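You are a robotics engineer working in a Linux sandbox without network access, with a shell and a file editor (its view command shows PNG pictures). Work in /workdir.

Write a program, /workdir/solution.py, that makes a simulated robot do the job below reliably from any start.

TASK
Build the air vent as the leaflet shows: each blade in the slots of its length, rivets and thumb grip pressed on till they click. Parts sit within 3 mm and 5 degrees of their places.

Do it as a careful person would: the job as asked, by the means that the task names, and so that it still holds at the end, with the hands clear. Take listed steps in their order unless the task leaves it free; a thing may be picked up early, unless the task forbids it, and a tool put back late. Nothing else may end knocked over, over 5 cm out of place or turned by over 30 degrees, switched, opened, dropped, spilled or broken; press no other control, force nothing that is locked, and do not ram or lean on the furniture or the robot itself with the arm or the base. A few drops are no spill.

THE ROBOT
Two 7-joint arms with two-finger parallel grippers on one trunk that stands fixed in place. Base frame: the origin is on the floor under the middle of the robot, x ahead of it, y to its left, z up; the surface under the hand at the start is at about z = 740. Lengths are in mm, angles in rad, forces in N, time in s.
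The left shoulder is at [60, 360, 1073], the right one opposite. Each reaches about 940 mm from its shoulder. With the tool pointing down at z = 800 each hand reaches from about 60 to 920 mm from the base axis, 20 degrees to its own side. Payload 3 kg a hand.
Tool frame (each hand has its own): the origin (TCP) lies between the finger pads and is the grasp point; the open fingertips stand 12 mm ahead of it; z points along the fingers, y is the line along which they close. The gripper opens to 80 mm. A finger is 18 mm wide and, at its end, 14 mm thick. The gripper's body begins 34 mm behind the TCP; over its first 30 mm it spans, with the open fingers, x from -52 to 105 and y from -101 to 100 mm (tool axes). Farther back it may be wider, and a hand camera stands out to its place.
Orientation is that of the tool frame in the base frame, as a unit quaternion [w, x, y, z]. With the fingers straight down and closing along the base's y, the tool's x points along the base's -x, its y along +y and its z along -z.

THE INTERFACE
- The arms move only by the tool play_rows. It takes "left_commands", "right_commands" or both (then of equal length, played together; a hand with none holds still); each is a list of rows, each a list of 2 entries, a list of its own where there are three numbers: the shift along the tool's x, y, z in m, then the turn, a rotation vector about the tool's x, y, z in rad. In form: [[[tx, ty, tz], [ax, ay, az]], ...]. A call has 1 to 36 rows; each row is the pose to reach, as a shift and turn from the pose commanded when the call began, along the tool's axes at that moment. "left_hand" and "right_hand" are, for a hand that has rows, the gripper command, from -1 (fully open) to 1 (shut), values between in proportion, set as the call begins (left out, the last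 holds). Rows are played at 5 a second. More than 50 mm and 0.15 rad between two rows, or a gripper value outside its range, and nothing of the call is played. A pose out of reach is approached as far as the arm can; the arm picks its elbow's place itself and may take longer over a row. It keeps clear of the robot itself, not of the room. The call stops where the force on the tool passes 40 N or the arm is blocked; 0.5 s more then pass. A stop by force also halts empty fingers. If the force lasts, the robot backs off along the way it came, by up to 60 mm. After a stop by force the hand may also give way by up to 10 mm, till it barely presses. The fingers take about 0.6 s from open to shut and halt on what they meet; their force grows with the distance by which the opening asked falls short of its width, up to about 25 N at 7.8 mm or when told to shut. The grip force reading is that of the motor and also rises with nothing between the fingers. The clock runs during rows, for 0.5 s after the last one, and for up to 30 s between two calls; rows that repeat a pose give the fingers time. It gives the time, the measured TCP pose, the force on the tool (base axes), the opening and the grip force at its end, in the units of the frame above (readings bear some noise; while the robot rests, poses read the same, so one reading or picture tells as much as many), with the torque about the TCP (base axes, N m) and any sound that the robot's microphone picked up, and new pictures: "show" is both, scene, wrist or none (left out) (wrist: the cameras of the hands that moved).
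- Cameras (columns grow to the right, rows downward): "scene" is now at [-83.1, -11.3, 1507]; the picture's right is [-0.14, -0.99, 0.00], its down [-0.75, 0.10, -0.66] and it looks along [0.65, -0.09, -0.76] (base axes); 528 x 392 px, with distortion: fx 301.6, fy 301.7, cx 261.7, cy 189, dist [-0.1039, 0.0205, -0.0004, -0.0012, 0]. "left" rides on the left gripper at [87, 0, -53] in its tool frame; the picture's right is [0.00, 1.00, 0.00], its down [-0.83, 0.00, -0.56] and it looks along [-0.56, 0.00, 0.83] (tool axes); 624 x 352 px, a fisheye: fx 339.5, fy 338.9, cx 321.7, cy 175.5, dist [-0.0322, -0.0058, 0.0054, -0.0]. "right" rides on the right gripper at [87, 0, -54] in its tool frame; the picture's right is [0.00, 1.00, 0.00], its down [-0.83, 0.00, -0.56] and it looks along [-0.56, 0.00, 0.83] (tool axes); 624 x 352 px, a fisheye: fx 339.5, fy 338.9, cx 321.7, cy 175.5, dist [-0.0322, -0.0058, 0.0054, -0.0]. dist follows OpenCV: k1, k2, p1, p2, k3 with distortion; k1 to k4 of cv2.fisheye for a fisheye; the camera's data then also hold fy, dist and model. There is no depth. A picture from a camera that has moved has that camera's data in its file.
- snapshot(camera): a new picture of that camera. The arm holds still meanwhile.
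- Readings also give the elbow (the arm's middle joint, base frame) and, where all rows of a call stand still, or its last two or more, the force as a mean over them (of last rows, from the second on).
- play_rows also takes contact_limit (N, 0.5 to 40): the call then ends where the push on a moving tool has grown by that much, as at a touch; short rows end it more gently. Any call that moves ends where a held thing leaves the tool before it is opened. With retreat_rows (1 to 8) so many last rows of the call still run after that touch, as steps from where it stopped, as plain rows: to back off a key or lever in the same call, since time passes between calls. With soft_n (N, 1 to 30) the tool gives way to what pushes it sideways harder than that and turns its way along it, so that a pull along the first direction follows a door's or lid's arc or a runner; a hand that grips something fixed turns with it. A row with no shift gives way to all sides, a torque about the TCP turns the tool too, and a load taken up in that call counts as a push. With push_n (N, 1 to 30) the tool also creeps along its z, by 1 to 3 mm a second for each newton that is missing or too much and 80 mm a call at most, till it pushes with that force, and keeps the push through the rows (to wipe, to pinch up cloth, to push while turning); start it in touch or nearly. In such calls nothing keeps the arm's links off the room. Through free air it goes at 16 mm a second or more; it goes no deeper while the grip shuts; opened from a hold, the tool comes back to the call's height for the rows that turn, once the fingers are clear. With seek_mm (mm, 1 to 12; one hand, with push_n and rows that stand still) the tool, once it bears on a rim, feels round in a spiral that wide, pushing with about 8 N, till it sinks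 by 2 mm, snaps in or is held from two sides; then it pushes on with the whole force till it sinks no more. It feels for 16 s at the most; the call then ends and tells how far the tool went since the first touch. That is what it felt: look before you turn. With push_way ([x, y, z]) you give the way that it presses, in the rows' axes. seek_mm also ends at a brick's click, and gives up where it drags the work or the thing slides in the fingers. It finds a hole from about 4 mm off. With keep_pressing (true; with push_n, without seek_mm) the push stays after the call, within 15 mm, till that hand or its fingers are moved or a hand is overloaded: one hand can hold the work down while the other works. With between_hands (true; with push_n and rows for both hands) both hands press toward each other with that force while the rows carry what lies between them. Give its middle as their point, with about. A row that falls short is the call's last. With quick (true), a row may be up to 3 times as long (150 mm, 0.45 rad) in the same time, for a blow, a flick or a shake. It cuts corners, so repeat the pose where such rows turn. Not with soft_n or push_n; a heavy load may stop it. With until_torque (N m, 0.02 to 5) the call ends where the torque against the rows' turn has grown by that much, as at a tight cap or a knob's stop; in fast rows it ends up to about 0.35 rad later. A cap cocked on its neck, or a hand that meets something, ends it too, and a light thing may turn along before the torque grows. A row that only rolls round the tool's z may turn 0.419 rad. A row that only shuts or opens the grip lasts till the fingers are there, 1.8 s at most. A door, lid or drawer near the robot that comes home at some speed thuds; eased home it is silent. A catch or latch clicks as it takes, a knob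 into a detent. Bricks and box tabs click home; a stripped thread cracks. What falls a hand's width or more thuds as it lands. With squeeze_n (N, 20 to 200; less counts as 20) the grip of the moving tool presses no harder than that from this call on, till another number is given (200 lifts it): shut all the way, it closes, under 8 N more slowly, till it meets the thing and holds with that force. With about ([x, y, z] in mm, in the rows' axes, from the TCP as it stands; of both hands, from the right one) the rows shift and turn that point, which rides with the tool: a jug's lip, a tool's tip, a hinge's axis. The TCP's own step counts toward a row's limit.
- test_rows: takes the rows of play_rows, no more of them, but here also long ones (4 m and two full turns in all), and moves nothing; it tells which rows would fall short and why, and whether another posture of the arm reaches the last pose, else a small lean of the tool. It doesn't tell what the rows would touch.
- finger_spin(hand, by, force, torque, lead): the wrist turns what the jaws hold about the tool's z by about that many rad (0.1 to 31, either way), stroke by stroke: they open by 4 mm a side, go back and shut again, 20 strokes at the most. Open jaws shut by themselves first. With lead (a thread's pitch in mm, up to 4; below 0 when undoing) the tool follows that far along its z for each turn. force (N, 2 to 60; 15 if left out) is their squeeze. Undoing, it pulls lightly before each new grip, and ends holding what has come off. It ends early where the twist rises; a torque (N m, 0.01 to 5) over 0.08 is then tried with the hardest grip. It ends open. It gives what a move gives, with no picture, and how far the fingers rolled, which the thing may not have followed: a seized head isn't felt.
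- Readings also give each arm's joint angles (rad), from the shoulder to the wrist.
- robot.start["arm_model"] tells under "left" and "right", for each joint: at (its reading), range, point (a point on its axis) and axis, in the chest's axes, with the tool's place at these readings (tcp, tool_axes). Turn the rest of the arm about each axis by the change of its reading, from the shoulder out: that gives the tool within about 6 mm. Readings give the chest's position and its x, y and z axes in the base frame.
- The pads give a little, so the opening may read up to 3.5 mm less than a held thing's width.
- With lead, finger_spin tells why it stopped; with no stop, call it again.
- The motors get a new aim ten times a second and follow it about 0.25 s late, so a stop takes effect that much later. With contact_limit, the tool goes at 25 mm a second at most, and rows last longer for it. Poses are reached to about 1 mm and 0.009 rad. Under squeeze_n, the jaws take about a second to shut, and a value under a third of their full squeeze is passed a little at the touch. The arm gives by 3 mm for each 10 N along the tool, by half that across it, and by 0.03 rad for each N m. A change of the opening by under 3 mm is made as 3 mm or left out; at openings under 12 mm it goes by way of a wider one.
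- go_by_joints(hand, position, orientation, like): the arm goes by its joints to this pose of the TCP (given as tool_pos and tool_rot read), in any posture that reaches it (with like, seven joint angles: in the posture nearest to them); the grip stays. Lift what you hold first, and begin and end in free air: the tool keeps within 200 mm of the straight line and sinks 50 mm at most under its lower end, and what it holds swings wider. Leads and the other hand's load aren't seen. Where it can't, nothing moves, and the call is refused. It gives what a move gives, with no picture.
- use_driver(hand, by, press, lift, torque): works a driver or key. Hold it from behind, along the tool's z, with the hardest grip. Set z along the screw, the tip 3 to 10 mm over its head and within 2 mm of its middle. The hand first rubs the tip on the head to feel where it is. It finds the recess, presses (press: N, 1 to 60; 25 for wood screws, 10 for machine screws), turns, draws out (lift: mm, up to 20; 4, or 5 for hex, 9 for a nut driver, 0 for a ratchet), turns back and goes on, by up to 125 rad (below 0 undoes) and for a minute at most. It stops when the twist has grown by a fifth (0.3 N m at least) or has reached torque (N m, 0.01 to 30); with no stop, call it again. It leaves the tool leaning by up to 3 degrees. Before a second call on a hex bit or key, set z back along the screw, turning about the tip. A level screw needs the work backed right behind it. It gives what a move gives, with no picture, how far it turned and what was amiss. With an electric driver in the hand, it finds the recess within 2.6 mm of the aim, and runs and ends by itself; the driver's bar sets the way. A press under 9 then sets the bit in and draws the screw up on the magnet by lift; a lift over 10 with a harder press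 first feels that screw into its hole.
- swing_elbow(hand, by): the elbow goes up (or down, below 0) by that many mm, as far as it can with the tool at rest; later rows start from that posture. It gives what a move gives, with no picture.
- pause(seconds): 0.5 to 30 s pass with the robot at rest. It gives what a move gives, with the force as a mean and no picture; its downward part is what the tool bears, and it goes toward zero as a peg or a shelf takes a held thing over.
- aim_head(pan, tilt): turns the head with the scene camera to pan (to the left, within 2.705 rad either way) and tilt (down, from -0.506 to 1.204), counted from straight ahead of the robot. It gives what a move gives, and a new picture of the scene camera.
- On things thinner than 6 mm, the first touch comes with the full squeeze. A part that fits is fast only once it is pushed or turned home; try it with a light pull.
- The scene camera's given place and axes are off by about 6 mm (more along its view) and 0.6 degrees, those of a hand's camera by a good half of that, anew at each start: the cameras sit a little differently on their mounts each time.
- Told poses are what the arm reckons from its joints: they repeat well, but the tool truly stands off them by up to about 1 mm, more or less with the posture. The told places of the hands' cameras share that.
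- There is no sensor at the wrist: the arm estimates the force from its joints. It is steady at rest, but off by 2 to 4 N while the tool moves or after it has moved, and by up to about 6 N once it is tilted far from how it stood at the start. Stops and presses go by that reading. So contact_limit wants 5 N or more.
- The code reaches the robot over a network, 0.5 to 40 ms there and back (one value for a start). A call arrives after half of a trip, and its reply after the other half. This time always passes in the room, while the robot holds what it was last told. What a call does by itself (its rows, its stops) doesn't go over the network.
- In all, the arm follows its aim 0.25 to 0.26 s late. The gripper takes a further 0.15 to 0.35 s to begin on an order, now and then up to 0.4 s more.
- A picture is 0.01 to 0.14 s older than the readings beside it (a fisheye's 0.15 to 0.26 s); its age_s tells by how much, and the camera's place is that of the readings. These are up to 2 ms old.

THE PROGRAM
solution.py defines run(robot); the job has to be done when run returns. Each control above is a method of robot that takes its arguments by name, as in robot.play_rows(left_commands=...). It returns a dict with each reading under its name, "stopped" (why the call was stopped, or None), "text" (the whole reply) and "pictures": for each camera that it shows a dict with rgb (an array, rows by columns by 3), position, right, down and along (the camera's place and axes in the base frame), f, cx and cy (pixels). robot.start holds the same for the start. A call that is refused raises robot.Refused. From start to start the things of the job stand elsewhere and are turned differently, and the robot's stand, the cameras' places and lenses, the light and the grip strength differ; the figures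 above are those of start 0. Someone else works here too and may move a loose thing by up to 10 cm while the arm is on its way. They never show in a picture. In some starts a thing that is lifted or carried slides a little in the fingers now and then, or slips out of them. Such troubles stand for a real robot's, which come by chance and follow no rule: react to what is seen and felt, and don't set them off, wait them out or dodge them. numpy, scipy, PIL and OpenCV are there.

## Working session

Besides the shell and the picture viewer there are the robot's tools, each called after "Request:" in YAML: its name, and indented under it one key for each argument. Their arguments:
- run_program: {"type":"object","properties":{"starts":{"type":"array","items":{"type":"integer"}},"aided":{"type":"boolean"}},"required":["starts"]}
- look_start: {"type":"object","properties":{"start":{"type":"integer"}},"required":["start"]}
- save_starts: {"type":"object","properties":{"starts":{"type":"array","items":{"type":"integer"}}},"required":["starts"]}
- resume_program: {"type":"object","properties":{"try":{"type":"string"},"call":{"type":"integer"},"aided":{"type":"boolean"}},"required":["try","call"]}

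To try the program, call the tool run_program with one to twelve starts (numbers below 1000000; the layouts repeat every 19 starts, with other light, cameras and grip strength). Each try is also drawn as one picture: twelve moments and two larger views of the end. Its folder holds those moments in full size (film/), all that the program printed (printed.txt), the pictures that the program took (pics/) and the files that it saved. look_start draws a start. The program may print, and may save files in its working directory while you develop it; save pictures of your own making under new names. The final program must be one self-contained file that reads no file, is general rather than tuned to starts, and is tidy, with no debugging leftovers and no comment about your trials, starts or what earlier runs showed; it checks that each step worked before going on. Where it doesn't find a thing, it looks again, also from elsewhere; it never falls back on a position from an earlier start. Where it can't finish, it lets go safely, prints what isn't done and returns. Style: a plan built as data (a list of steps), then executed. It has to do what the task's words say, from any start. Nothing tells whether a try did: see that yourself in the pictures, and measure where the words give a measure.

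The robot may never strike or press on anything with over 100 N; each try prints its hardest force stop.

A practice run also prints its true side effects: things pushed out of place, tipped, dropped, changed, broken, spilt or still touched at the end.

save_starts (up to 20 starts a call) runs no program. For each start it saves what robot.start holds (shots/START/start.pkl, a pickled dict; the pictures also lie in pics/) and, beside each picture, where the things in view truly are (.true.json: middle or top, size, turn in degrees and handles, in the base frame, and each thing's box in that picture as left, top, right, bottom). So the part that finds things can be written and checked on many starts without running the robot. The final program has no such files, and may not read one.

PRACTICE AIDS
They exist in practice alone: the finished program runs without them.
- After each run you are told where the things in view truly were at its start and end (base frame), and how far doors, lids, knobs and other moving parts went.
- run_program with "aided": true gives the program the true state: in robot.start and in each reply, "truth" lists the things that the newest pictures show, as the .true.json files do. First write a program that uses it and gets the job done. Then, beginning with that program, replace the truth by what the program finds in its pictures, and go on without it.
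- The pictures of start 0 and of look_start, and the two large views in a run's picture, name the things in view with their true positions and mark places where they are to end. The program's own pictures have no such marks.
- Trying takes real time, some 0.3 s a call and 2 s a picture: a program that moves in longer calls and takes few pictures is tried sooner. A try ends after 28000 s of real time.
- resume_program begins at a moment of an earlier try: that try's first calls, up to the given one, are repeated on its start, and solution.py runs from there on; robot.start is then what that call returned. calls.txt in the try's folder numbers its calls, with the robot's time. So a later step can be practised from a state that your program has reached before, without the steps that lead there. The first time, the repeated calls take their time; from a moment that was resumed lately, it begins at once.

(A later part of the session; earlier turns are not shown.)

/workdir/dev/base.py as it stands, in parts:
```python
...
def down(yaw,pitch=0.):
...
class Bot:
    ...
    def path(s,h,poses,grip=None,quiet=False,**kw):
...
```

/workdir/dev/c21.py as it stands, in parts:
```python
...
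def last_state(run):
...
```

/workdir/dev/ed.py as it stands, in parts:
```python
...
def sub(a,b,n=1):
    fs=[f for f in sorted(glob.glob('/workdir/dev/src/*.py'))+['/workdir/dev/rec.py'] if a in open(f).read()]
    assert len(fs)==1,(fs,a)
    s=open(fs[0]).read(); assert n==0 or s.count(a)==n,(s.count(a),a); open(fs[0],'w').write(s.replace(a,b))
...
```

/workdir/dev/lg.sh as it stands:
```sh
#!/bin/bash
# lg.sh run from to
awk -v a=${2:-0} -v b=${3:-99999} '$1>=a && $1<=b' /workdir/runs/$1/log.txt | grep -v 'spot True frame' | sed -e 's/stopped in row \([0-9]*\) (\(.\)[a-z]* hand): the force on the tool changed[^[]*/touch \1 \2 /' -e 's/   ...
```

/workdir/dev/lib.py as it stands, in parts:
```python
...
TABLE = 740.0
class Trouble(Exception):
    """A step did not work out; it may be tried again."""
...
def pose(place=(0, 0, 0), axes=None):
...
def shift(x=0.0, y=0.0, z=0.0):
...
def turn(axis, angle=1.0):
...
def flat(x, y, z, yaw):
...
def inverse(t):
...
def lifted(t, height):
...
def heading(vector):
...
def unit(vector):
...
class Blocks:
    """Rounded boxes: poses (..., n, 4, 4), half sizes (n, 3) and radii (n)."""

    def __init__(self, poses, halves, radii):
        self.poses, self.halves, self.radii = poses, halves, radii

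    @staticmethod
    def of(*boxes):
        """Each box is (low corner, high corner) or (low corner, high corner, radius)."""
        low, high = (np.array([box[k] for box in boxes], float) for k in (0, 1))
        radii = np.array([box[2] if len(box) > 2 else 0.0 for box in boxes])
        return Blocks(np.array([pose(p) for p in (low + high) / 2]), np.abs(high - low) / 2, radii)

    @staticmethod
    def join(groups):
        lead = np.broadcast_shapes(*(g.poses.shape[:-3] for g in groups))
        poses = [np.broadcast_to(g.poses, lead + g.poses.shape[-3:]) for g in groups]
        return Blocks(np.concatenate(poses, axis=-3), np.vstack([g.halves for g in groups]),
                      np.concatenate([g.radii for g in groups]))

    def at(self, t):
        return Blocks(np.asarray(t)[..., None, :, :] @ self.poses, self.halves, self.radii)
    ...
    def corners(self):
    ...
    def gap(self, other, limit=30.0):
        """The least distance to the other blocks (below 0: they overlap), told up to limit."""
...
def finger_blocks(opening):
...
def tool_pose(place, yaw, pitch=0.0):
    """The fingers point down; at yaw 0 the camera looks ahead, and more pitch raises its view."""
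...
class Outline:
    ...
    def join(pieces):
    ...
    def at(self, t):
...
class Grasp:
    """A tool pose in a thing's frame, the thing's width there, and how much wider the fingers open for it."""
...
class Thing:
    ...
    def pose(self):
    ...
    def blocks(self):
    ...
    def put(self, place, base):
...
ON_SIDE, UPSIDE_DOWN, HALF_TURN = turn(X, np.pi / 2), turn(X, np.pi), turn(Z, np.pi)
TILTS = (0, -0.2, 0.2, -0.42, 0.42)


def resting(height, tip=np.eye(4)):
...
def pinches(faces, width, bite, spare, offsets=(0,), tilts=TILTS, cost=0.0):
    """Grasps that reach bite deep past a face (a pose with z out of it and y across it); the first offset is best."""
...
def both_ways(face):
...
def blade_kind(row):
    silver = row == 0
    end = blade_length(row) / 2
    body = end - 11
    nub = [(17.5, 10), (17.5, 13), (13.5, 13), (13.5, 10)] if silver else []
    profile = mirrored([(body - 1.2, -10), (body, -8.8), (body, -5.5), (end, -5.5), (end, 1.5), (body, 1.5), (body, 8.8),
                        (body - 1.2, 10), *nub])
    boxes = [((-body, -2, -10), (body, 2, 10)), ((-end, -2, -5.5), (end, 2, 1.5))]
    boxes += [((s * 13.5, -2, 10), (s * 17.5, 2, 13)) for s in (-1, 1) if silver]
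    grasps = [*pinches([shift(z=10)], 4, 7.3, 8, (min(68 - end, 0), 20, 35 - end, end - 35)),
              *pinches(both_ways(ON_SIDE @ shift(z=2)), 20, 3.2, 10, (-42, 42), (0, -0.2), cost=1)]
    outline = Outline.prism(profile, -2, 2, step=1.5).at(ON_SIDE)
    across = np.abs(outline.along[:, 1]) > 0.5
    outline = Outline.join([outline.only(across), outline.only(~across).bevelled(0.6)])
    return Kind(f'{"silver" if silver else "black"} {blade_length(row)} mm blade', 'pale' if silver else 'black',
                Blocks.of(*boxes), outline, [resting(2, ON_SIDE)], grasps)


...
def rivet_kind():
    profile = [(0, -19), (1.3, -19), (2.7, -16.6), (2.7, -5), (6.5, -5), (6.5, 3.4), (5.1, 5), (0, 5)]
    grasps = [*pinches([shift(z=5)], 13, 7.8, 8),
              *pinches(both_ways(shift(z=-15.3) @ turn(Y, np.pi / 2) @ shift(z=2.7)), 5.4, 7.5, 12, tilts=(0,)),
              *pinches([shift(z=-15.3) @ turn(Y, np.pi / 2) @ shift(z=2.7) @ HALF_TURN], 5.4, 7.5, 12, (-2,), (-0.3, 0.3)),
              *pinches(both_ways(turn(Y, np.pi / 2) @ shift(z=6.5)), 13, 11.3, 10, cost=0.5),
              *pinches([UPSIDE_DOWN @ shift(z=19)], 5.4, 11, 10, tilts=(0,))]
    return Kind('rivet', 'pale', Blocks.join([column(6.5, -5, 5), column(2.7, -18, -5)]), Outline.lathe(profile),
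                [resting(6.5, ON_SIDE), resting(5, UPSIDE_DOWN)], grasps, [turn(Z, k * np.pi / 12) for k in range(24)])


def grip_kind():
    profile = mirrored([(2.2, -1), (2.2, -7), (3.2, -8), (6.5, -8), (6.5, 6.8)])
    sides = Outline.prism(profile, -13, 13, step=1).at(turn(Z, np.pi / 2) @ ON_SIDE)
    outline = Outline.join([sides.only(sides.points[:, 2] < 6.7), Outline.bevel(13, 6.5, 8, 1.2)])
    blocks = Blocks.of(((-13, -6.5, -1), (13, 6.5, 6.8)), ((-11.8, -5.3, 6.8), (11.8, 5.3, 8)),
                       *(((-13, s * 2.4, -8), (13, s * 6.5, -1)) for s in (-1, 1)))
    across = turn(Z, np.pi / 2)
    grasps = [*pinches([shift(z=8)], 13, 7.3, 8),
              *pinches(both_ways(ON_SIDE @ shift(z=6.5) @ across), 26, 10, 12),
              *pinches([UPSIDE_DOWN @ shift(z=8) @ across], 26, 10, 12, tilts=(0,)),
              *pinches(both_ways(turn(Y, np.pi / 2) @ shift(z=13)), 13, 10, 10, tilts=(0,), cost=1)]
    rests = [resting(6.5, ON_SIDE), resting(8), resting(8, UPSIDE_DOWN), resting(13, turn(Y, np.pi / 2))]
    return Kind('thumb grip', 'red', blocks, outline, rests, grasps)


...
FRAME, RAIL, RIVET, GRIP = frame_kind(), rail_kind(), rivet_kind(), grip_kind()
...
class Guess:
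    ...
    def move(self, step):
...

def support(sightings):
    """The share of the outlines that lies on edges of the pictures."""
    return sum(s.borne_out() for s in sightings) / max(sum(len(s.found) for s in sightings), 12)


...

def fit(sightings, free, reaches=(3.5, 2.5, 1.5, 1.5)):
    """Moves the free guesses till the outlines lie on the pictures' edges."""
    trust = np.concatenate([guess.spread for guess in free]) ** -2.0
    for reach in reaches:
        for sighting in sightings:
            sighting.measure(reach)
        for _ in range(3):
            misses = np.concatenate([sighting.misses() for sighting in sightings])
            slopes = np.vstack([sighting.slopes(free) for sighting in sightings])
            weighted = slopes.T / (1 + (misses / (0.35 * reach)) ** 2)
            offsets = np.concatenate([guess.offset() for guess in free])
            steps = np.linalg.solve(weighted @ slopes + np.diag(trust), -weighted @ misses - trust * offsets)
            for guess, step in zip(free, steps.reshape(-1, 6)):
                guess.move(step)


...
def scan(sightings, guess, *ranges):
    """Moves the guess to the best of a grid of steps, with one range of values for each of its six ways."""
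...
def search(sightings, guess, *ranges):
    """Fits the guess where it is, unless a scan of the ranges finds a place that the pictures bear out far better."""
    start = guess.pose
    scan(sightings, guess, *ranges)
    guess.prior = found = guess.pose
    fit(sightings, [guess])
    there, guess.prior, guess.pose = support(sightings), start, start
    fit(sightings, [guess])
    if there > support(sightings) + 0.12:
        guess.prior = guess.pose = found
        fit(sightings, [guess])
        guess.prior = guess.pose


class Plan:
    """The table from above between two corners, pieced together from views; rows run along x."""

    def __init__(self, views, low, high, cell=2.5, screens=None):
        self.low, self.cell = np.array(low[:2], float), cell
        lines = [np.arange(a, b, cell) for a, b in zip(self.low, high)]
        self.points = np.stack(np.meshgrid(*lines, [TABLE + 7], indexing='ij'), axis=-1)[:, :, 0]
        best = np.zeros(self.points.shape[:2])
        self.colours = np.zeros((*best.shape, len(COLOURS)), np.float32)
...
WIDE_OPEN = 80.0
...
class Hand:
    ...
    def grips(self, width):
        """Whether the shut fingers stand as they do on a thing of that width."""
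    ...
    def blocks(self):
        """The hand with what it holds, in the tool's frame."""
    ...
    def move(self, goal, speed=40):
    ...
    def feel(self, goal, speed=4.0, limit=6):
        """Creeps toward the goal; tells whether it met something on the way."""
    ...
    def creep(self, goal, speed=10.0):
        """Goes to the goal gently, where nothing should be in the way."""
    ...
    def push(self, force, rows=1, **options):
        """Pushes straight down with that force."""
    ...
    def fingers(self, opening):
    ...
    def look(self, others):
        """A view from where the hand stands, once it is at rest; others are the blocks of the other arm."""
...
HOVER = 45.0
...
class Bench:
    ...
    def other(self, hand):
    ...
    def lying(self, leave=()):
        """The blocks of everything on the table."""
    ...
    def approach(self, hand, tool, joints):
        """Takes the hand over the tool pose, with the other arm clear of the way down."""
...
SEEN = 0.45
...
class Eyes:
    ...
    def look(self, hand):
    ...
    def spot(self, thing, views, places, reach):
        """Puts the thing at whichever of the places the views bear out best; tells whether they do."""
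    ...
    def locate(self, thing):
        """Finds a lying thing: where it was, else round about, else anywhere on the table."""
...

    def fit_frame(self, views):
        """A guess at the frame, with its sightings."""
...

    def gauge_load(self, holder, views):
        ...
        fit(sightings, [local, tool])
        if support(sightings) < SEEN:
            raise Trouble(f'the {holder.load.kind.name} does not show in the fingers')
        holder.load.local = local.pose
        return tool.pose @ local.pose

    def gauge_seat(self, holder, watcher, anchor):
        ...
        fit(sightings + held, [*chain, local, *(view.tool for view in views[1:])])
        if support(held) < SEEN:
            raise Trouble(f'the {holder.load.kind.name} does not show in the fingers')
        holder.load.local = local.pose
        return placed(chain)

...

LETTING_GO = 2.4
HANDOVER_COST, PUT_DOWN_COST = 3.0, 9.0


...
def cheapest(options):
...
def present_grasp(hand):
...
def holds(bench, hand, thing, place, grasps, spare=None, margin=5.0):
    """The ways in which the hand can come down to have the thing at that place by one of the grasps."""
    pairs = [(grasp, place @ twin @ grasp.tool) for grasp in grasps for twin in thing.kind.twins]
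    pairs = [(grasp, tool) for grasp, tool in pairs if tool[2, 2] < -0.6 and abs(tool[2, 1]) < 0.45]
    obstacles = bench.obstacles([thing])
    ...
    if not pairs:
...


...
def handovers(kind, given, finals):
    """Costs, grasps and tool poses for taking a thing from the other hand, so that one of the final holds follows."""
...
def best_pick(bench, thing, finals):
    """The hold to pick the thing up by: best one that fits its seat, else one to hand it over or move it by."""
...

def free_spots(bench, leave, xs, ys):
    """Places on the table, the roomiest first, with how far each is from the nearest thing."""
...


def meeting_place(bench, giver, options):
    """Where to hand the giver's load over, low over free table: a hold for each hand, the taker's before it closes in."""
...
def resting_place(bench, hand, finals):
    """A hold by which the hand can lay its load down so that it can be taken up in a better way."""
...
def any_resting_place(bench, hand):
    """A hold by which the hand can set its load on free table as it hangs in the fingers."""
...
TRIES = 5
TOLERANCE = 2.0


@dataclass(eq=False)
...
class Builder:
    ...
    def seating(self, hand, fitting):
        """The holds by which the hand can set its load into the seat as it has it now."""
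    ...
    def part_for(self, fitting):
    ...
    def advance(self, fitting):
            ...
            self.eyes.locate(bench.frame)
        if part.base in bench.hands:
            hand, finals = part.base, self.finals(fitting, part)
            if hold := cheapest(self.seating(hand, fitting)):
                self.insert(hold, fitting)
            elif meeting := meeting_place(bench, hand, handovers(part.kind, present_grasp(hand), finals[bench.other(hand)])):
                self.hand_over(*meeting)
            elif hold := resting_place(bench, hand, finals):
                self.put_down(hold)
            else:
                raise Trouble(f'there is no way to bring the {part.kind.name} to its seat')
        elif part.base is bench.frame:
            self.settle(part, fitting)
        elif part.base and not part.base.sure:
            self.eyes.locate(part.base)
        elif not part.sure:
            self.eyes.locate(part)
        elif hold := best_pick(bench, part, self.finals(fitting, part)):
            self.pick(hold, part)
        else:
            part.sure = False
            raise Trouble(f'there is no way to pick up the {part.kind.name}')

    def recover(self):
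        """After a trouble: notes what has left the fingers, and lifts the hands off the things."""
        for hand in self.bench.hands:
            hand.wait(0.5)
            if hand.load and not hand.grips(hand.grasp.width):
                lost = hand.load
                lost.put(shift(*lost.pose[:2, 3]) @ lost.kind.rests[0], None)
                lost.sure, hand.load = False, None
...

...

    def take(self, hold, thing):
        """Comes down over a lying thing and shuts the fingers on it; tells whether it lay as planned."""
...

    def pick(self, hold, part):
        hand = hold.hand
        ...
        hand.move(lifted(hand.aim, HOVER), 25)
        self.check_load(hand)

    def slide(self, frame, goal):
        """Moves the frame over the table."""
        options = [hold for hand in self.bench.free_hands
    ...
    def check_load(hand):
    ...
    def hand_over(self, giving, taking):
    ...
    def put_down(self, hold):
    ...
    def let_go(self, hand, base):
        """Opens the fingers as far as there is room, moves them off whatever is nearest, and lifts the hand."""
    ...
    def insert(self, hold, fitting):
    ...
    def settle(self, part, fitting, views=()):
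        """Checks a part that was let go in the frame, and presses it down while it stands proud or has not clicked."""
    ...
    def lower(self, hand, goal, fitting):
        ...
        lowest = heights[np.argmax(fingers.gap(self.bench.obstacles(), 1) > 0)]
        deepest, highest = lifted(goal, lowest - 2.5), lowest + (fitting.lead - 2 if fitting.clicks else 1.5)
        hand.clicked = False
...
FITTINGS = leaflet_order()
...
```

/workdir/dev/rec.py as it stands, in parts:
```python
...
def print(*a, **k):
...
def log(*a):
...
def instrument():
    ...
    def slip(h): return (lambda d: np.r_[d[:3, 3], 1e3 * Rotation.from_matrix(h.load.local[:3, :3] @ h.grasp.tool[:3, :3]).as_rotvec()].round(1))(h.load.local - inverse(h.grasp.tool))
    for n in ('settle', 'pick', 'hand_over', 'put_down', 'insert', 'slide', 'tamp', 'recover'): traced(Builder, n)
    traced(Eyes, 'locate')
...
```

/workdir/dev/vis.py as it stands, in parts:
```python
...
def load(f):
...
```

View /workdir/pics/a.png

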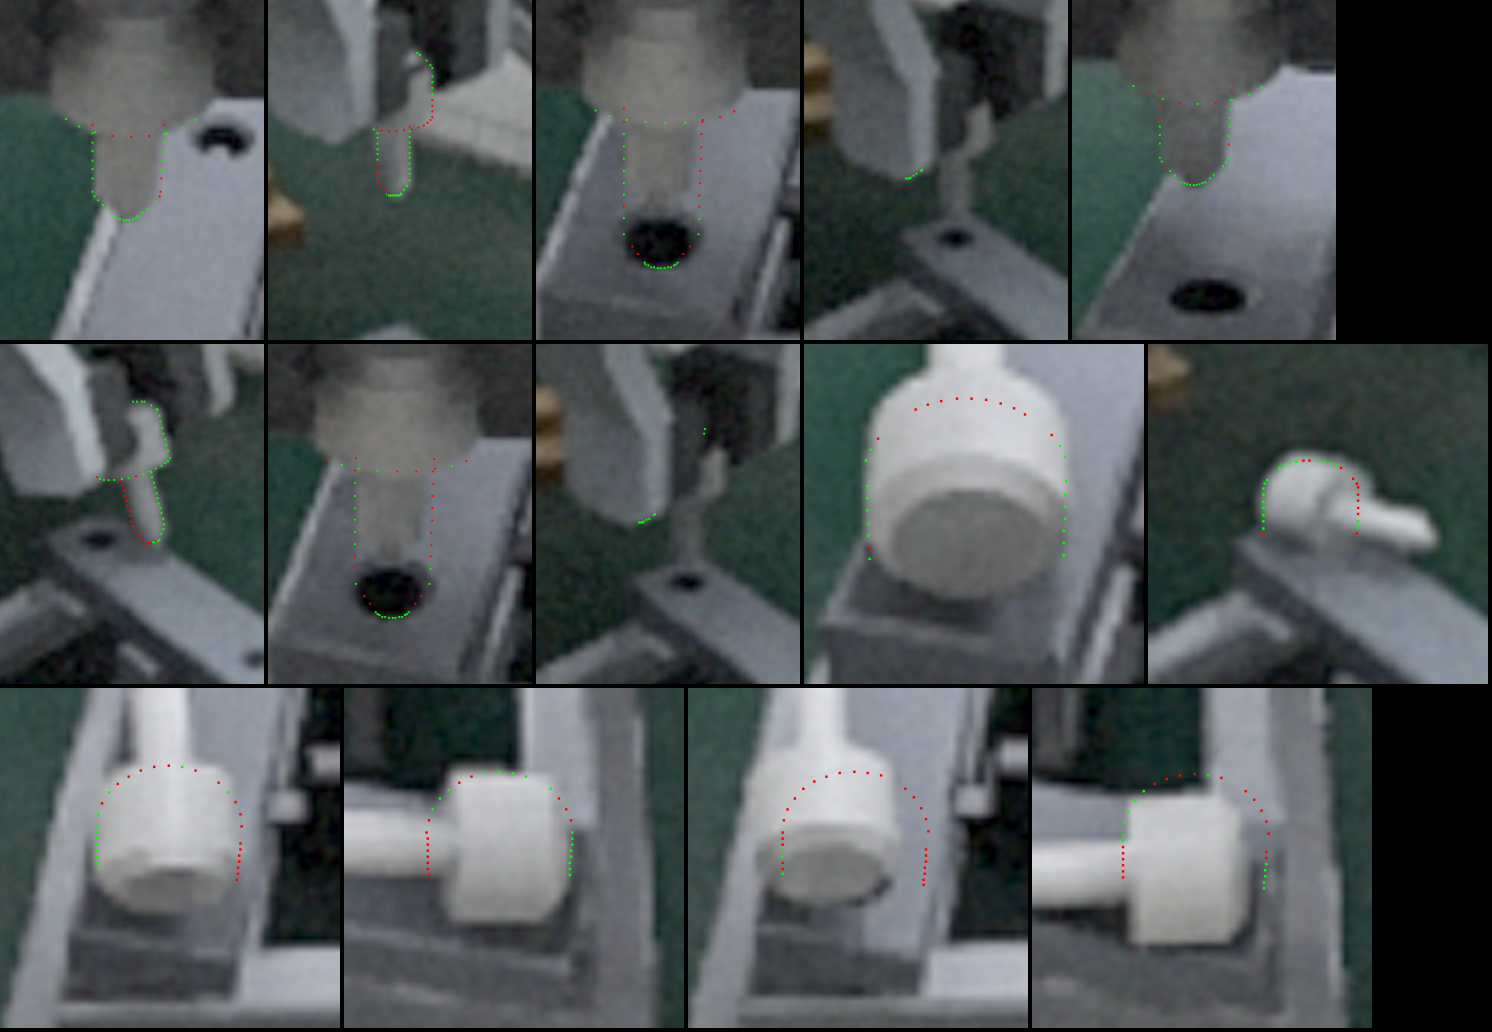

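```bash
cd /workdir && cat > dev/st.py <<'E'
import sys,re,glob,numpy as np,collections
pre=sys.argv[1:]; mis=collections.defaultdict(list); low=collections.defaultdict(list); ng=collections.defaultdict(list); sup=collections.defaultdict(list); odd=[]; snap=collections.Counter()
def kind(l): return 'rivet' if 'rivet' in l else 'grip' if 'grip' in l else 'rail' if 'rail' in l else 'silver' if 'silver' in l else 'blade'
for p in pre:
  for d in sorted(glob.glob(f'/workdir/runs/{p}_*')):
    k=None; g=0; name=d.split('/')[-1]
    for l in open(d+'/log.txt'):
        w=l.split()
        if len(w)<2: continue
        if w[1] in('insert','pick'): k=kind(l); g=0
        if w[1] in('gauge_seat','gauge_load'):
            s=np.array(re.search(r'slip \[(.*?)\]',l).group(1).split(),float); v=[float(x.split('/')[0]) for x in l.split(']')[-1].split()]
            g+=w[1]=='gauge_seat'; sup[k].append(v[-1])
            if np.abs(s[:3]).max()>2.5 or abs(s[4])>(120 if k in('rivet','grip') else 30) or v[-3]>v[-2]+0.12: odd.append(f'{name} {k} '+' '.join(w)[:130])
        if w[1]=='lower': low[k].append(np.array(re.search(r'\[(.*?)\]',l).group(1).split(),float)); ng[k].append(g)
        if w[1]=='misfit': mis[k].append(float(w[2]))
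        if 'sank' in l or 'feel' in l and '>>' in l: odd.append(f'{name} {k} seek {w[0]}')
        if w[1]=='calibrate' and float(w[3].split('/')[0])<0.8 and int(w[0])>15: odd.append(f'{name} '+' '.join(w)[:100])
np.set_printoptions(suppress=True,precision=2,linewidth=200)
for k in mis: print(k,len(mis[k]),'misfit',np.percentile(mis[k],[50,90,100]),'support',np.percentile(sup[k],[0,5,50]),'gauges',np.bincount(ng[k]),'z',np.percentile(np.array(low[k])[:,2],[0,50,100]))
print('\n'.join(odd))
E
python3 dev/st.py 020; grep -h sort_blades runs/020_*/log.txt | grep -o '\[\[.*' | head -12
```

```text
blade 72 misfit [0.86 1.21 1.71] support [0.52 0.6  0.69] gauges [ 0  0 62  6  4] z [-1.5 -0.4  2. ]
silver 12 misfit [0.72 1.51 1.62] support [0.61 0.63 0.75] gauges [ 0  0 11  1] z [-0.9  -0.45  0.1 ]
rail 23 misfit [0.68 1.04 1.64] support [0.62 0.68 0.75] gauges [ 0  0 23] z [-4.5 -2.8 -1.6]
rivet 26 misfit [0.81 1.15  nan] support [0.55 0.65 0.85] gauges [ 0  0 14  7  3] z [-4.5  -0.35  0.5 ]
grip 3 misfit [1.   1.06 1.07] support [0.74 0.76 0.84] gauges [0 0 1 0 2] z [-0.6 -0.5 -0.5]
020_start19 blade seek 79
020_start25 blade seek 218
020_start25 blade seek 261
020_start25 rivet 571 gauge_seat right (610.2,-23.0,758.1 79.7) slip [ 0.3 -0. -0.2 0.1 -9.2 -0. ] 0.70/73 0.56/110 0.69/69
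020_start25 rivet 576 gauge_seat right (609.5,-23.4,757.6 79.7) slip [ 0. -0. -0.1 -0. 10.9 -0. ] 0.72/119 0.46/94 0.71/119
020_start25 rivet 581 gauge_seat right (610.4,-23.0,758.0 79.8) slip [ 0.2 0. -0.2 -0.1 -0.9 0. ] 0.72/74 0.58/113 0.71/72
020_start25 rivet seek 584
020_start26 blade 126 gauge_seat right (461.4,-16.9,753.3 169.2) slip [ 1.2 0.1 2.2 -3.1 38.8 -3. ] 0.73/442 0.68/442 0.70/443
020_start26 blade 132 gauge_seat right (461.6,-17.1,753.2 169.2) slip [-0.1 0.1 0. -2.3 -3.2 -1.1] 0.79/351 0.46/352 0.80/351
020_start26 rivet 363 gauge_load (659.9,17.5,808.4 -89.8) slip [ -0. 0. -0. -0. -11.1 0.1] 0.89/50 0.71/53 0.91/50
020_start26 grip 592 gauge_load (460.4,-243.1,824.2 0.1) slip [ 0.1 -0. -0. -0.1 1.2 0.1] 0.94/131 0.51/112 0.94/131
020_start27 blade seek 74
020_start27 blade seek 107
020_start28 blade 65 gauge_seat right (569.4,-3.6,753.8 151.8) slip [ 0.1 0. 0. -0.1 0.5 -0.4] 0.70/449 0.40/450 0.69/449
020_start30 blade seek 81
020_start31 blade seek 136
020_start31 silver seek 168
020_start31 blade seek 231
[[0.32 0.34 0.28 0.57 0.34 0.31 0.33] [0.41 0.38 0.4  0.72 0.44 0.44 0.42]]
[[0.26 0.32 0.28 0.58 0.35 0.33 0.33] [0.31 0.32 0.42 0.72 0.38 0.44 0.4 ]]
[[0.3  0.35 0.31 0.62 0.39 0.37 0.38] [0.37 0.38 0.44 0.76 0.45 0.52 0.49]]
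[[0.29 0.34 0.3  0.6  0.41 0.35 0.37] [0.35 0.35 0.41 0.77 0.48 0.51 0.49]]
[[0.31 0.29 0.3  0.5  0.36 0.36 0.35] [0.38 0.38 0.41 0.65 0.44 0.5  0.46]]
[[0.32 0.37 0.33 0.59 0.41 0.36 0.36] [0.41 0.44 0.47 0.73 0.49 0.49 0.5 ]]
[[0.34 0.38 0.3  0.59 0.4  0.33 0.34] [0.44 0.46 0.43 0.74 0.51 0.47 0.47]]
[[0.24 0.3  0.27 0.55 0.34 0.33 0.38] [0.29 0.34 0.41 0.71 0.39 0.46 0.49]]
[[0.33 0.34 0.32 0.59 0.35 0.32 0.34] [0.43 0.42 0.45 0.75 0.43 0.44 0.46]]
[[0.29 0.34 0.32 0.51 0.37 0.34 0.38] [0.37 0.39 0.45 0.7  0.44 0.47 0.46]]
[[0.35 0.32 0.32 0.51 0.37 0.38 0.38] [0.46 0.41 0.46 0.69 0.48 0.55 0.5 ]]
[[0.29 0.34 0.29 0.57 0.39 0.33 0.38] [0.4  0.37 0.41 0.72 0.43 0.45 0.49]]
numpy/lib/_function_base_impl.py:4671: RuntimeWarning: invalid value encountered in subtract
  diff_b_a = subtract(b, a)
```

```bash
cd /workdir && cat > /tmp/e.py <<'E'
import sys; sys.path.insert(0,'/workdir/dev'); from ed import *
# more grasps
sub("TILTS = (0, -0.2, 0.2, -0.42, 0.42)","TILTS = (0, -0.2, 0.2, -0.42, 0.42)\nSTEEP_TILTS = (*TILTS, -0.65, 0.65)")
sub('''              *pinches(both_ways(turn(Y, np.pi / 2) @ shift(z=6.5)), 13, 11.3, 10, cost=0.5),
''','''              *pinches(both_ways(turn(Y, np.pi / 2) @ shift(z=6.5)), 13, 11.3, 10, tilts=STEEP_TILTS, cost=0.5),
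              *pinches(both_ways(shift(z=-7) @ ON_SIDE @ shift(z=6.5)), 24, 11.3, 10, tilts=STEEP_TILTS, cost=1),
''')
sub('''              *pinches(both_ways(ON_SIDE @ shift(z=6.5) @ across), 26, 10, 12),
''','''              *pinches(both_ways(ON_SIDE @ shift(z=6.5) @ across), 26, 10, 12, tilts=STEEP_TILTS),
              *pinches(both_ways(ON_SIDE @ shift(z=6.5)), 16, 10, 10, tilts=STEEP_TILTS, cost=0.5),
''')
sub("Blocks.of(*boxes), outline, [resting(2, ON_SIDE)], grasps)","Blocks.of(*boxes), outline, [resting(2, ON_SIDE), resting(10)], grasps)")
# search
cut('''    start = guess.pose
    scan(sightings, guess, *ranges)''','''class Plan:''','''    start = guess.pose
    scan(sightings, guess, *ranges)
    guess.prior = found = guess.pose
    fit(sightings, [guess])
    there, guess.prior, guess.pose = tally(sightings), start, start
    fit(sightings, [guess])
    here = tally(sightings)
    if there[0] - here[0] > 0.12 * max(there[1], here[1]):
        guess.prior = guess.pose = found
        fit(sightings, [guess])
        guess.prior = guess.pose


''')
cut('''def support(sightings):''','''def fit(sightings''','''def tally(sightings):
    """How many points of the outlines lie on edges of the pictures, and how many should."""
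    return sum(s.borne_out() for s in sightings), sum(len(s.found) for s in sightings)


def support(sightings):
    """The share of the outlines that lies on edges of the pictures."""
    borne_out, shown = tally(sightings)
    return borne_out / max(shown, 12)


def merit(sightings):
    """Points of the outlines that lie on edges of the pictures, less those that do not."""
    borne_out, shown = tally(sightings)
    return 2 * borne_out - shown


''')
# load that does not show
sub('''        if support(sightings) < SEEN:
            raise Trouble(f'the {holder.load.kind.name} does not show in the fingers')
        holder.load.local = local.pose
        return tool.pose @ local.pose
''','''        self.note_load(holder.load, local, sightings)
        return tool.pose @ local.pose
''')
sub('''        if support(held) < SEEN:
            raise Trouble(f'the {holder.load.kind.name} does not show in the fingers')
        holder.load.local = local.pose
''','''        self.note_load(holder.load, local, held)
''')
sub('''    def fit_frame(self, views):''','''    @staticmethod
    def note_load(load, local, sightings):
        load.sure = support(sightings) > SEEN
        if not load.sure:
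            raise Trouble(f'the {load.kind.name} does not show in the fingers as it should')
        load.local = local.pose

    def fit_frame(self, views):''')
cut('''        if part.base in bench.hands:
            hand, finals''','''    def recover(self''','''        if part.base in bench.hands:
            self.carry_on(part.base, fitting)
        elif part.base is bench.frame:
            self.settle(part, fitting)
        elif part.base and not part.base.sure:
            self.eyes.locate(part.base)
        elif not part.sure:
            self.eyes.locate(part)
        elif hold := best_pick(bench, part, self.finals(fitting, part)):
            self.pick(hold, part)
        elif pull := best_pull(bench, part):
            self.drag(*pull, part)
        else:
            part.sure = False
            raise Trouble(f'there is no way to pick up the {part.kind.name}')

    def carry_on(self, hand, fitting):
        """Sets the hand's load in if it is held rightly for that; else hands it over or lays it down."""
        bench, part = self.bench, hand.load
        if not part.sure:
            return self.put_down(any_resting_place(bench, hand))
        if hold := cheapest(self.seating(hand, fitting)):
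            return self.insert(hold, fitting)
        finals = self.finals(fitting, part)
        if meeting := meeting_place(bench, hand, handovers(part.kind, present_grasp(hand), finals[bench.other(hand)])):
            return self.hand_over(*meeting)
        self.put_down(resting_place(bench, hand, finals) or any_resting_place(bench, hand))

''')
cut('''    def take(self, hold, thing):''','''    def pick(self''','''    def come_down(self, hold, thing):
        """Comes down to a lying thing, after a last look at it."""
        hand, grasp = hold.hand, hold.grasp
        tool = inverse(thing.pose) @ hold.tool
        self.bench.approach(hand, hold.tool, hold.joints)
        if hand.opening < WIDE_OPEN - 5:
            hand.fingers(WIDE_OPEN)
        if not self.eyes.spot(thing, [self.eyes.look(hand)], [thing.pose], 4):
            for doubtful in (thing, thing.base or thing):
                doubtful.sure = False
            raise Trouble(f'the {thing.kind.name} is not where it was')
        goal = thing.pose @ tool
        hand.fingers(grasp.width + grasp.spare)
        thing.sure = False
        hand.creep(lifted(goal, 17), 14)
        hand.creep(goal, 5)

    def take(self, hold, thing):
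        """Shuts the fingers on a lying thing."""
        hand, grasp = hold.hand, hold.grasp
        self.come_down(hold, thing)
        hand.fingers(0)
        if not hand.grips(grasp.width):
            hand.fingers(grasp.width + grasp.spare)
            raise Trouble(f'the fingers did not close on the {thing.kind.name}')
        thing.sure = True

    def drag(self, hold, way, part):
        """Draws a part that cannot be picked up over the table, with the shut fingertips behind it."""
        hand = hold.hand
        self.come_down(hold, part)
        hand.feel(pose(way) @ hand.aim, 10, 8)
        part.put(pose(hand.pose[:3, 3] - hold.tool[:3, 3] - 4 * unit(way)) @ part.pose, None)
        hand.move(pose(-3 * unit(way)) @ hand.aim, 15)
        hand.move(lifted(hand.aim, HOVER), 25)

''')
sub('''        self.check_load(hand)
        self.let_go(hand, None)
''','''        self.check_load(hand)
        hand.move(lifted(hand.pose, 0.7))
        self.let_go(hand, None)
''')
cut('''        deepest, highest = lifted(goal''','''        self.check_load(hand)
        height''','''        highest = lowest + (6.5 if fitting.clicks else 1.5)
        hand.clicked = False
        for x, y in PROBES if fitting.clicks else PROBES[:1]:
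            if x or y:
                hand.move(lifted(hand.aim, goal[2, 3] + fitting.lead + 2 - hand.aim[2, 3]), 15)
                hand.move(shift(x, y, fitting.lead + 2) @ goal)
            hand.feel(shift(x, y, lowest - 2.5) @ goal, 3)
            if hand.pose[2, 3] - goal[2, 3] <= highest:
                break
        else:
            if not fitting.clicks:
                hand.push(8, seek_mm=2.5)
''')
sub('''TOLERANCE = 2.0
''','''TOLERANCE = 2.0
PROBES = ((0, 0), (1.3, 0), (-1.3, 0), (0, 1.3), (0, -1.3))
''')
sub('''    pairs = [(grasp, place @ twin @ grasp.tool) for grasp in grasps for twin in thing.kind.twins]
''','''    return reaches(bench, hand, thing, [(grasp, place @ twin @ grasp.tool) for grasp in grasps
                                        for twin in thing.kind.twins], spare, margin)


def reaches(bench, hand, thing, pairs, spare=None, margin=5.0):
    """Holds for those pairs of grasp and tool pose that the hand can come down to."""
''')
sub('''def free_spots(''','''def best_pull(bench, thing):
    """A hold with the shut fingertips behind the thing, and the way by which they can draw it into the open."""
    place, others = thing.pose, Blocks.join(bench.lying([thing]))
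    level = min(place[:3, :3].T, key=lambda axis: abs(axis[2]))
    hook, options = Grasp(np.eye(4), 0, 0), []
    for side in (flat(*place[:2, 3], TABLE, heading(level) + k * np.pi / 2) for k in range(4)):
        way = -PULL * side[:3, 0]
        stages = np.array([pose(share * way) for share in (0.25, 0.5, 0.75, 1)])
        if thing.blocks.at(stages).gap(others).min() < min(3, thing.blocks.gap(others)):
            continue
        pairs = []
        for yaw, tilt in itertools.product(np.arange(4) * np.pi / 2, STEEP_TILTS):
            tool = side @ tool_pose((0, 0, 0), yaw, tilt)
            tool = lifted(tool, TABLE + 2 - finger_blocks(0).at(tool).corners()[..., 2].min())
            tools = np.array([pose(-back * unit(way)) @ tool for back in np.arange(0, thing.kind.size + 40, 1.5)])
            tool = tools[np.argmax(finger_blocks(0).at(tools).gap(thing.blocks) > 3.5)]
            if finger_blocks(0).at(stages @ tool).gap(others).min() > 2:
                pairs.append((replace(hook, cost=abs(tilt) + abs(np.sin(yaw))), tool))
        room = thing.blocks.at(stages[-1]).gap(others, 100) - np.linalg.norm((place[:3, 3] + way)[:2] - (480, 0))
        for hand in bench.free_hands:
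            ends = [end.grasp for end in reaches(bench, hand, thing, [(grasp, stages[-1] @ tool) for grasp, tool in pairs])]
            options += [(hold.cost - room / 20, hold, way) for hold in reaches(bench, hand, thing, pairs) if hold.grasp in ends]
    return min(options, key=lambda option: option[0])[1:] if options else None


def free_spots(''')
sub('''LETTING_GO = 2.4
''','''LETTING_GO = 2.4
PULL = 45.0
''')
sub("for n in ('settle', 'pick',","for n in ('settle', 'drag', 'pick',")
E
python3 /tmp/e.py && dev/build.sh dev/e0.py && cat > dev/c23.py <<'E'
from c21 import *
import time
for s in (19,20,21,24,28,29,30,31):
    b,f=last_state(f'020_start{s}'); be=b.bench
    for p in be.things:
        if p.base is None and p.kind in (RIVET,GRIP,RAIL):
            t=time.time(); ff=[x for x in FITTINGS if x.kind is p.kind and x not in b.built][0]
            h=best_pick(be,p,b.finals(ff,p)); u=best_pull(be,p) if p is b.part_for(f) or not h else None
            if not h or h.cost>9 or u: print(s,p.kind.name,p.pose[:2,3].round(),h and f'{h.hand.side} w{h.grasp.width} cost {h.cost:.1f} tilt {np.arccos(-h.tool[2,2]):.2f}','| pull',u and (u[0].hand.side,u[1].round(),round(u[0].cost,1),u[0].tool[:3,3].round(),round(np.arccos(-u[0].tool[2,2]),2)),round(time.time()-t,1))
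E
python3 dev/c23.py
```

```text
2198 solution.py
19 rivet [ 720. -277.] right w24 cost 10.4 tilt 0.26 | pull ('right', array([-16.,  42.,  -0.]), np.float64(1.9), array([ 732., -310.,  755.]), np.float64(0.2)) 0.8
20 rivet [ 691. -155.] right w24 cost 10.1 tilt 0.00 | pull ('right', array([-44.,  -8.,  -0.]), np.float64(0.3), array([ 709., -152.,  755.]), np.float64(0.2)) 1.2
21 rivet [ 932. -415.] right w24 cost 12.9 tilt 0.65 | pull None 1.2
24 rivet [ 646. -232.] right w24 cost 10.0 tilt 0.00 | pull None 0.5
28 thumb grip [ 924. -226.] right w16 cost 12.6 tilt 0.65 | pull None 0.1
28 rivet [ 853. -249.] right w24 cost 10.8 tilt 0.26 | pull ('right', array([-44., -10.,  -0.]), np.float64(1.1), array([ 870., -245.,  756.]), np.float64(0.42)) 1.2
29 rivet [ 764. -218.] right w24 cost 10.1 tilt 0.26 | pull ('right', array([ 6., 45., -0.]), np.float64(1.5), array([ 760., -254.,  755.]), np.float64(0.2)) 0.9
30 thumb grip [701. -26.] right w16 cost 9.6 tilt 0.00 | pull None 0.1
30 rivet [711.  38.] right w24 cost 10.4 tilt 0.26 | pull ('right', array([-38.,  23.,  -0.]), np.float64(1.2), array([727.,  29., 756.]), np.float64(0.65)) 1.0
31 keeper rail [727. -10.] None | pull ('right', array([-45.,  -2.,  -0.]), np.float64(0.1), array([750.,  -9., 754.]), np.float64(nan)) 0.9
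31 thumb grip [ 728. -169.] right w26 cost 9.1 tilt 0.00 | pull None 0.1
31 rivet [ 766. -136.] right w24 cost 10.1 tilt 0.26 | pull None 0.3/workdir/dev/c23.py:9: RuntimeWarning: invalid value encountered in arccos
  if not h or h.cost>9 or u: print(s,p.kind.name,p.pose[:2,3].round(),h and f'{h.hand.side} w{h.grasp.width} cost {h.cost:.1f} tilt {np.arccos(-h.tool[2,2]):.2f}','| pull',u and (u[0].hand.side,u[1].round(),round(u[0].cost,1),u[0].tool[:3,3].round(),round(np.arccos(-u[0].tool[2,2]),2)),round(time.time()-t,1))
```

```bash
cd /workdir && for x in "19 79" "25 218" "25 261" "27 74" "27 107" "30 81" "31 136" "31 168" "31 231"; do set -- $x; echo "-- $1"; dev/lg.sh 020_start$1 $(($2-12)) $(($2+9)) 150 | grep -E 'gauge_seat|touch|lower|misfit' | tail -5; done
```

```text
-- 19
71 gauge_seat right (598.1,-61.4,753.7 -79.8) slip [ 0.4 0.1 0.2 1.1 -0.1 0.5] 0.72/434 0.69/432 0.69/432
76 gauge_seat right (598.4,-61.5,753.8 -79.8) slip [0.4 0.1 0.2 0.8 0.5 0.8] 0.71/429 0.66/430 0.66/430
78 >> play_rows touch 22 l [[-1.2, 0.2, 2.2], [-0.1, 1.1, -0.1]]
79 lower [ 1. -0.4 -0.8 0.6 9.6 -2.3] force [-0.5 -0.7 1. ] width 2.4
87 misfit 0.87 [ 0.1 0.6 0.1 13.9 -3.8 0.5] 0.73/596 0.69/589 0.69/589
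-- 25
209 gauge_seat left (528.3,-30.6,753.8 2.5) slip [-0.4 0. -0.9 -0.7 -4.5 -2.3] 0.72/357 0.71/356 0.73/357
215 gauge_seat left (528.7,-30.5,754.0 2.4) slip [-0.3 0. -1.2 -0.6 -7.7 -1.4] 0.70/351 0.70/350 0.70/350
217 >> play_rows touch 22 r [[1.7, 0.1, -0.7], [-0.2, 0.8, 3.2]]
218 lower [-1.3 1. -0. 4.9 -3.5 6.9] force [ 0.3 -0.5 0.5] width 2.6
226 misfit 0.77 [-0. 0.1 0.5 -2. -2.9 -2.3] 0.67/424 0.66/408 0.66/408
-- 25
253 gauge_seat right (528.6,-30.7,753.6 2.2) slip [ 0.5 -0.2 -0. 1.7 -3.1 -2.3] 0.69/366 0.67/368 0.68/369
258 gauge_seat right (528.2,-30.8,753.8 2.2) slip [ 0.6 -0.2 0.1 1.1 -3.9 -2.5] 0.71/366 0.66/370 0.66/370
260 >> play_rows touch 22 l [[-0.7, -0.5, 1.2], [-0.7, 0.2, 0.9]]
261 lower [-0.5 -0.1 -0.2 -2.4 3.7 -1.4] force [-1.2 -0.1 1.1] width 2.6
269 misfit 1.16 [-0.4 -0.2 -0.8 0.9 -3.9 -5.4] 0.61/462 0.73/443 0.73/443
-- 27
65 gauge_seat right (605.5,-51.8,753.5 -96.2) slip [-0.1 0. -0.2 0.2 -1.7 3.8] 0.68/409 0.68/409 0.68/415
71 gauge_seat right (605.6,-51.8,753.5 -96.2) slip [ 0.1 0. 0.5 2.7 -0.5 3.6] 0.65/389 0.65/389 0.65/392
73 >> play_rows touch 23 l [[-0.9, 0.8, 1.1], [1.3, 0.6, 3.3]]
74 lower [ 0.6 -1.3 -0.4 -2.3 0.4 0. ] force [-1.3 2. 2. ] width 2.6
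82 misfit 0.75 [ -0.5 0.2 0. -16. -0.6 1.4] 0.56/588 0.54/588 0.54/588
-- 27
98 gauge_seat right (604.1,-51.7,753.6 -96.1) slip [-0.3 0. -0. -0.5 -1.8 1.5] 0.71/405 0.71/405 0.70/405
104 gauge_seat right (604.3,-51.7,753.6 -96.1) slip [ 0.1 -0. 0.2 2.5 -2.8 2.9] 0.63/403 0.62/403 0.62/403
106 >> play_rows touch 23 l [[-0.5, 0.9, 2.4], [1.9, 0.0, 1.8]]
107 lower [ 1.3 -1.8 -0.3 -6.3 -0.2 2.3] force [1.3 1.4 2.5] width 2.6
115 misfit 0.86 [-0.1 -0.2 -0.1 10.3 -1.3 6.9] 0.67/450 0.67/450 0.67/450
-- 30
73 gauge_seat left (519.9,34.7,753.3 174.2) slip [-0.3 -0.2 1.3 -1.1 -1.4 -2. ] 0.72/429 0.70/428 0.70/429
78 gauge_seat left (520.0,34.9,753.1 174.2) slip [-0.4 -0.2 1.5 -0.9 -1.7 -1.4] 0.69/429 0.69/427 0.69/429
80 >> play_rows touch 22 r [[1.7, -0.4, -1.6], [-0.2, -2.6, 1.8]]
81 lower [-0.6 1.6 0.7 0.3 -5.2 -2.7] force [ 0.4 -0.1 1. ] width 2.7
89 misfit 0.82 [-0.1 0.1 0.4 1.5 -4.6 0.5] 0.64/590 0.66/601 0.66/601
-- 31
127 gauge_seat right (563.3,69.9,754.2 4.1) slip [ 1.6 0. 0.8 -0.9 3.4 0.1] 0.78/435 0.75/435 0.77/435
133 gauge_seat right (563.1,70.0,754.2 4.1) slip [ 0.6 -0. 0.4 -0.2 5.7 -0.4] 0.47/346 0.69/352 0.69/352
135 >> play_rows touch 22 l [[0.4, 0.4, 1.0], [0.4, 0.9, -0.1]]
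136 lower [-0.3 -1. -0. -3.6 0.1 5.7] force [0. 0.9 0.4] width 2.6
144 misfit 0.83 [ 0.6 0.1 0.2 -4.3 3.2 -1.8] 0.84/534 0.83/534 0.83/534
-- 31
159 gauge_seat right (563.2,70.5,754.1 3.9) slip [ 1.2 0. 0. -4.1 1.2 -0.1] 0.73/420 0.71/417 0.74/420
165 gauge_seat right (563.2,70.6,754.3 3.9) slip [ 0. 0.1 -0.2 -3.2 -1.8 -1.6] 0.86/403 0.83/402 0.83/402
167 >> play_rows touch 20 l [[0.2, -0.5, 1.8], [0.9, -0.9, 0.2]]
168 lower [-0.3 0.1 0.1 -0.2 -6.5 -2.8] force [-0.7 -0.6 1.3] width 2.9
176 misfit 1.01 [ 0.7 0.3 0. -16. 4.1 1.7] 0.79/530 0.79/530 0.79/530
-- 31
222 gauge_seat right (563.4,71.2,754.0 4.0) slip [ 0.2 -0.1 0.1 1.7 1.9 1. ] 0.50/366 0.74/363 0.74/363
228 gauge_seat right (563.4,70.8,754.3 4.0) slip [ 0. -0.1 0.5 0.4 3. 0.5] 0.49/334 0.63/353 0.62/355
230 >> play_rows touch 25 l [[0.6, 0.7, 1.9], [0.9, -0.1, 0.7]]
231 lower [-0.1 -0.5 0.9 -5.9 -4.8 -0.9] force [0. 0.3 2.9] width 2.6
239 misfit 0.50 [ 0.2 0.1 -0.1 14.8 1.6 2.7] 0.78/448 0.77/445 0.77/445
```

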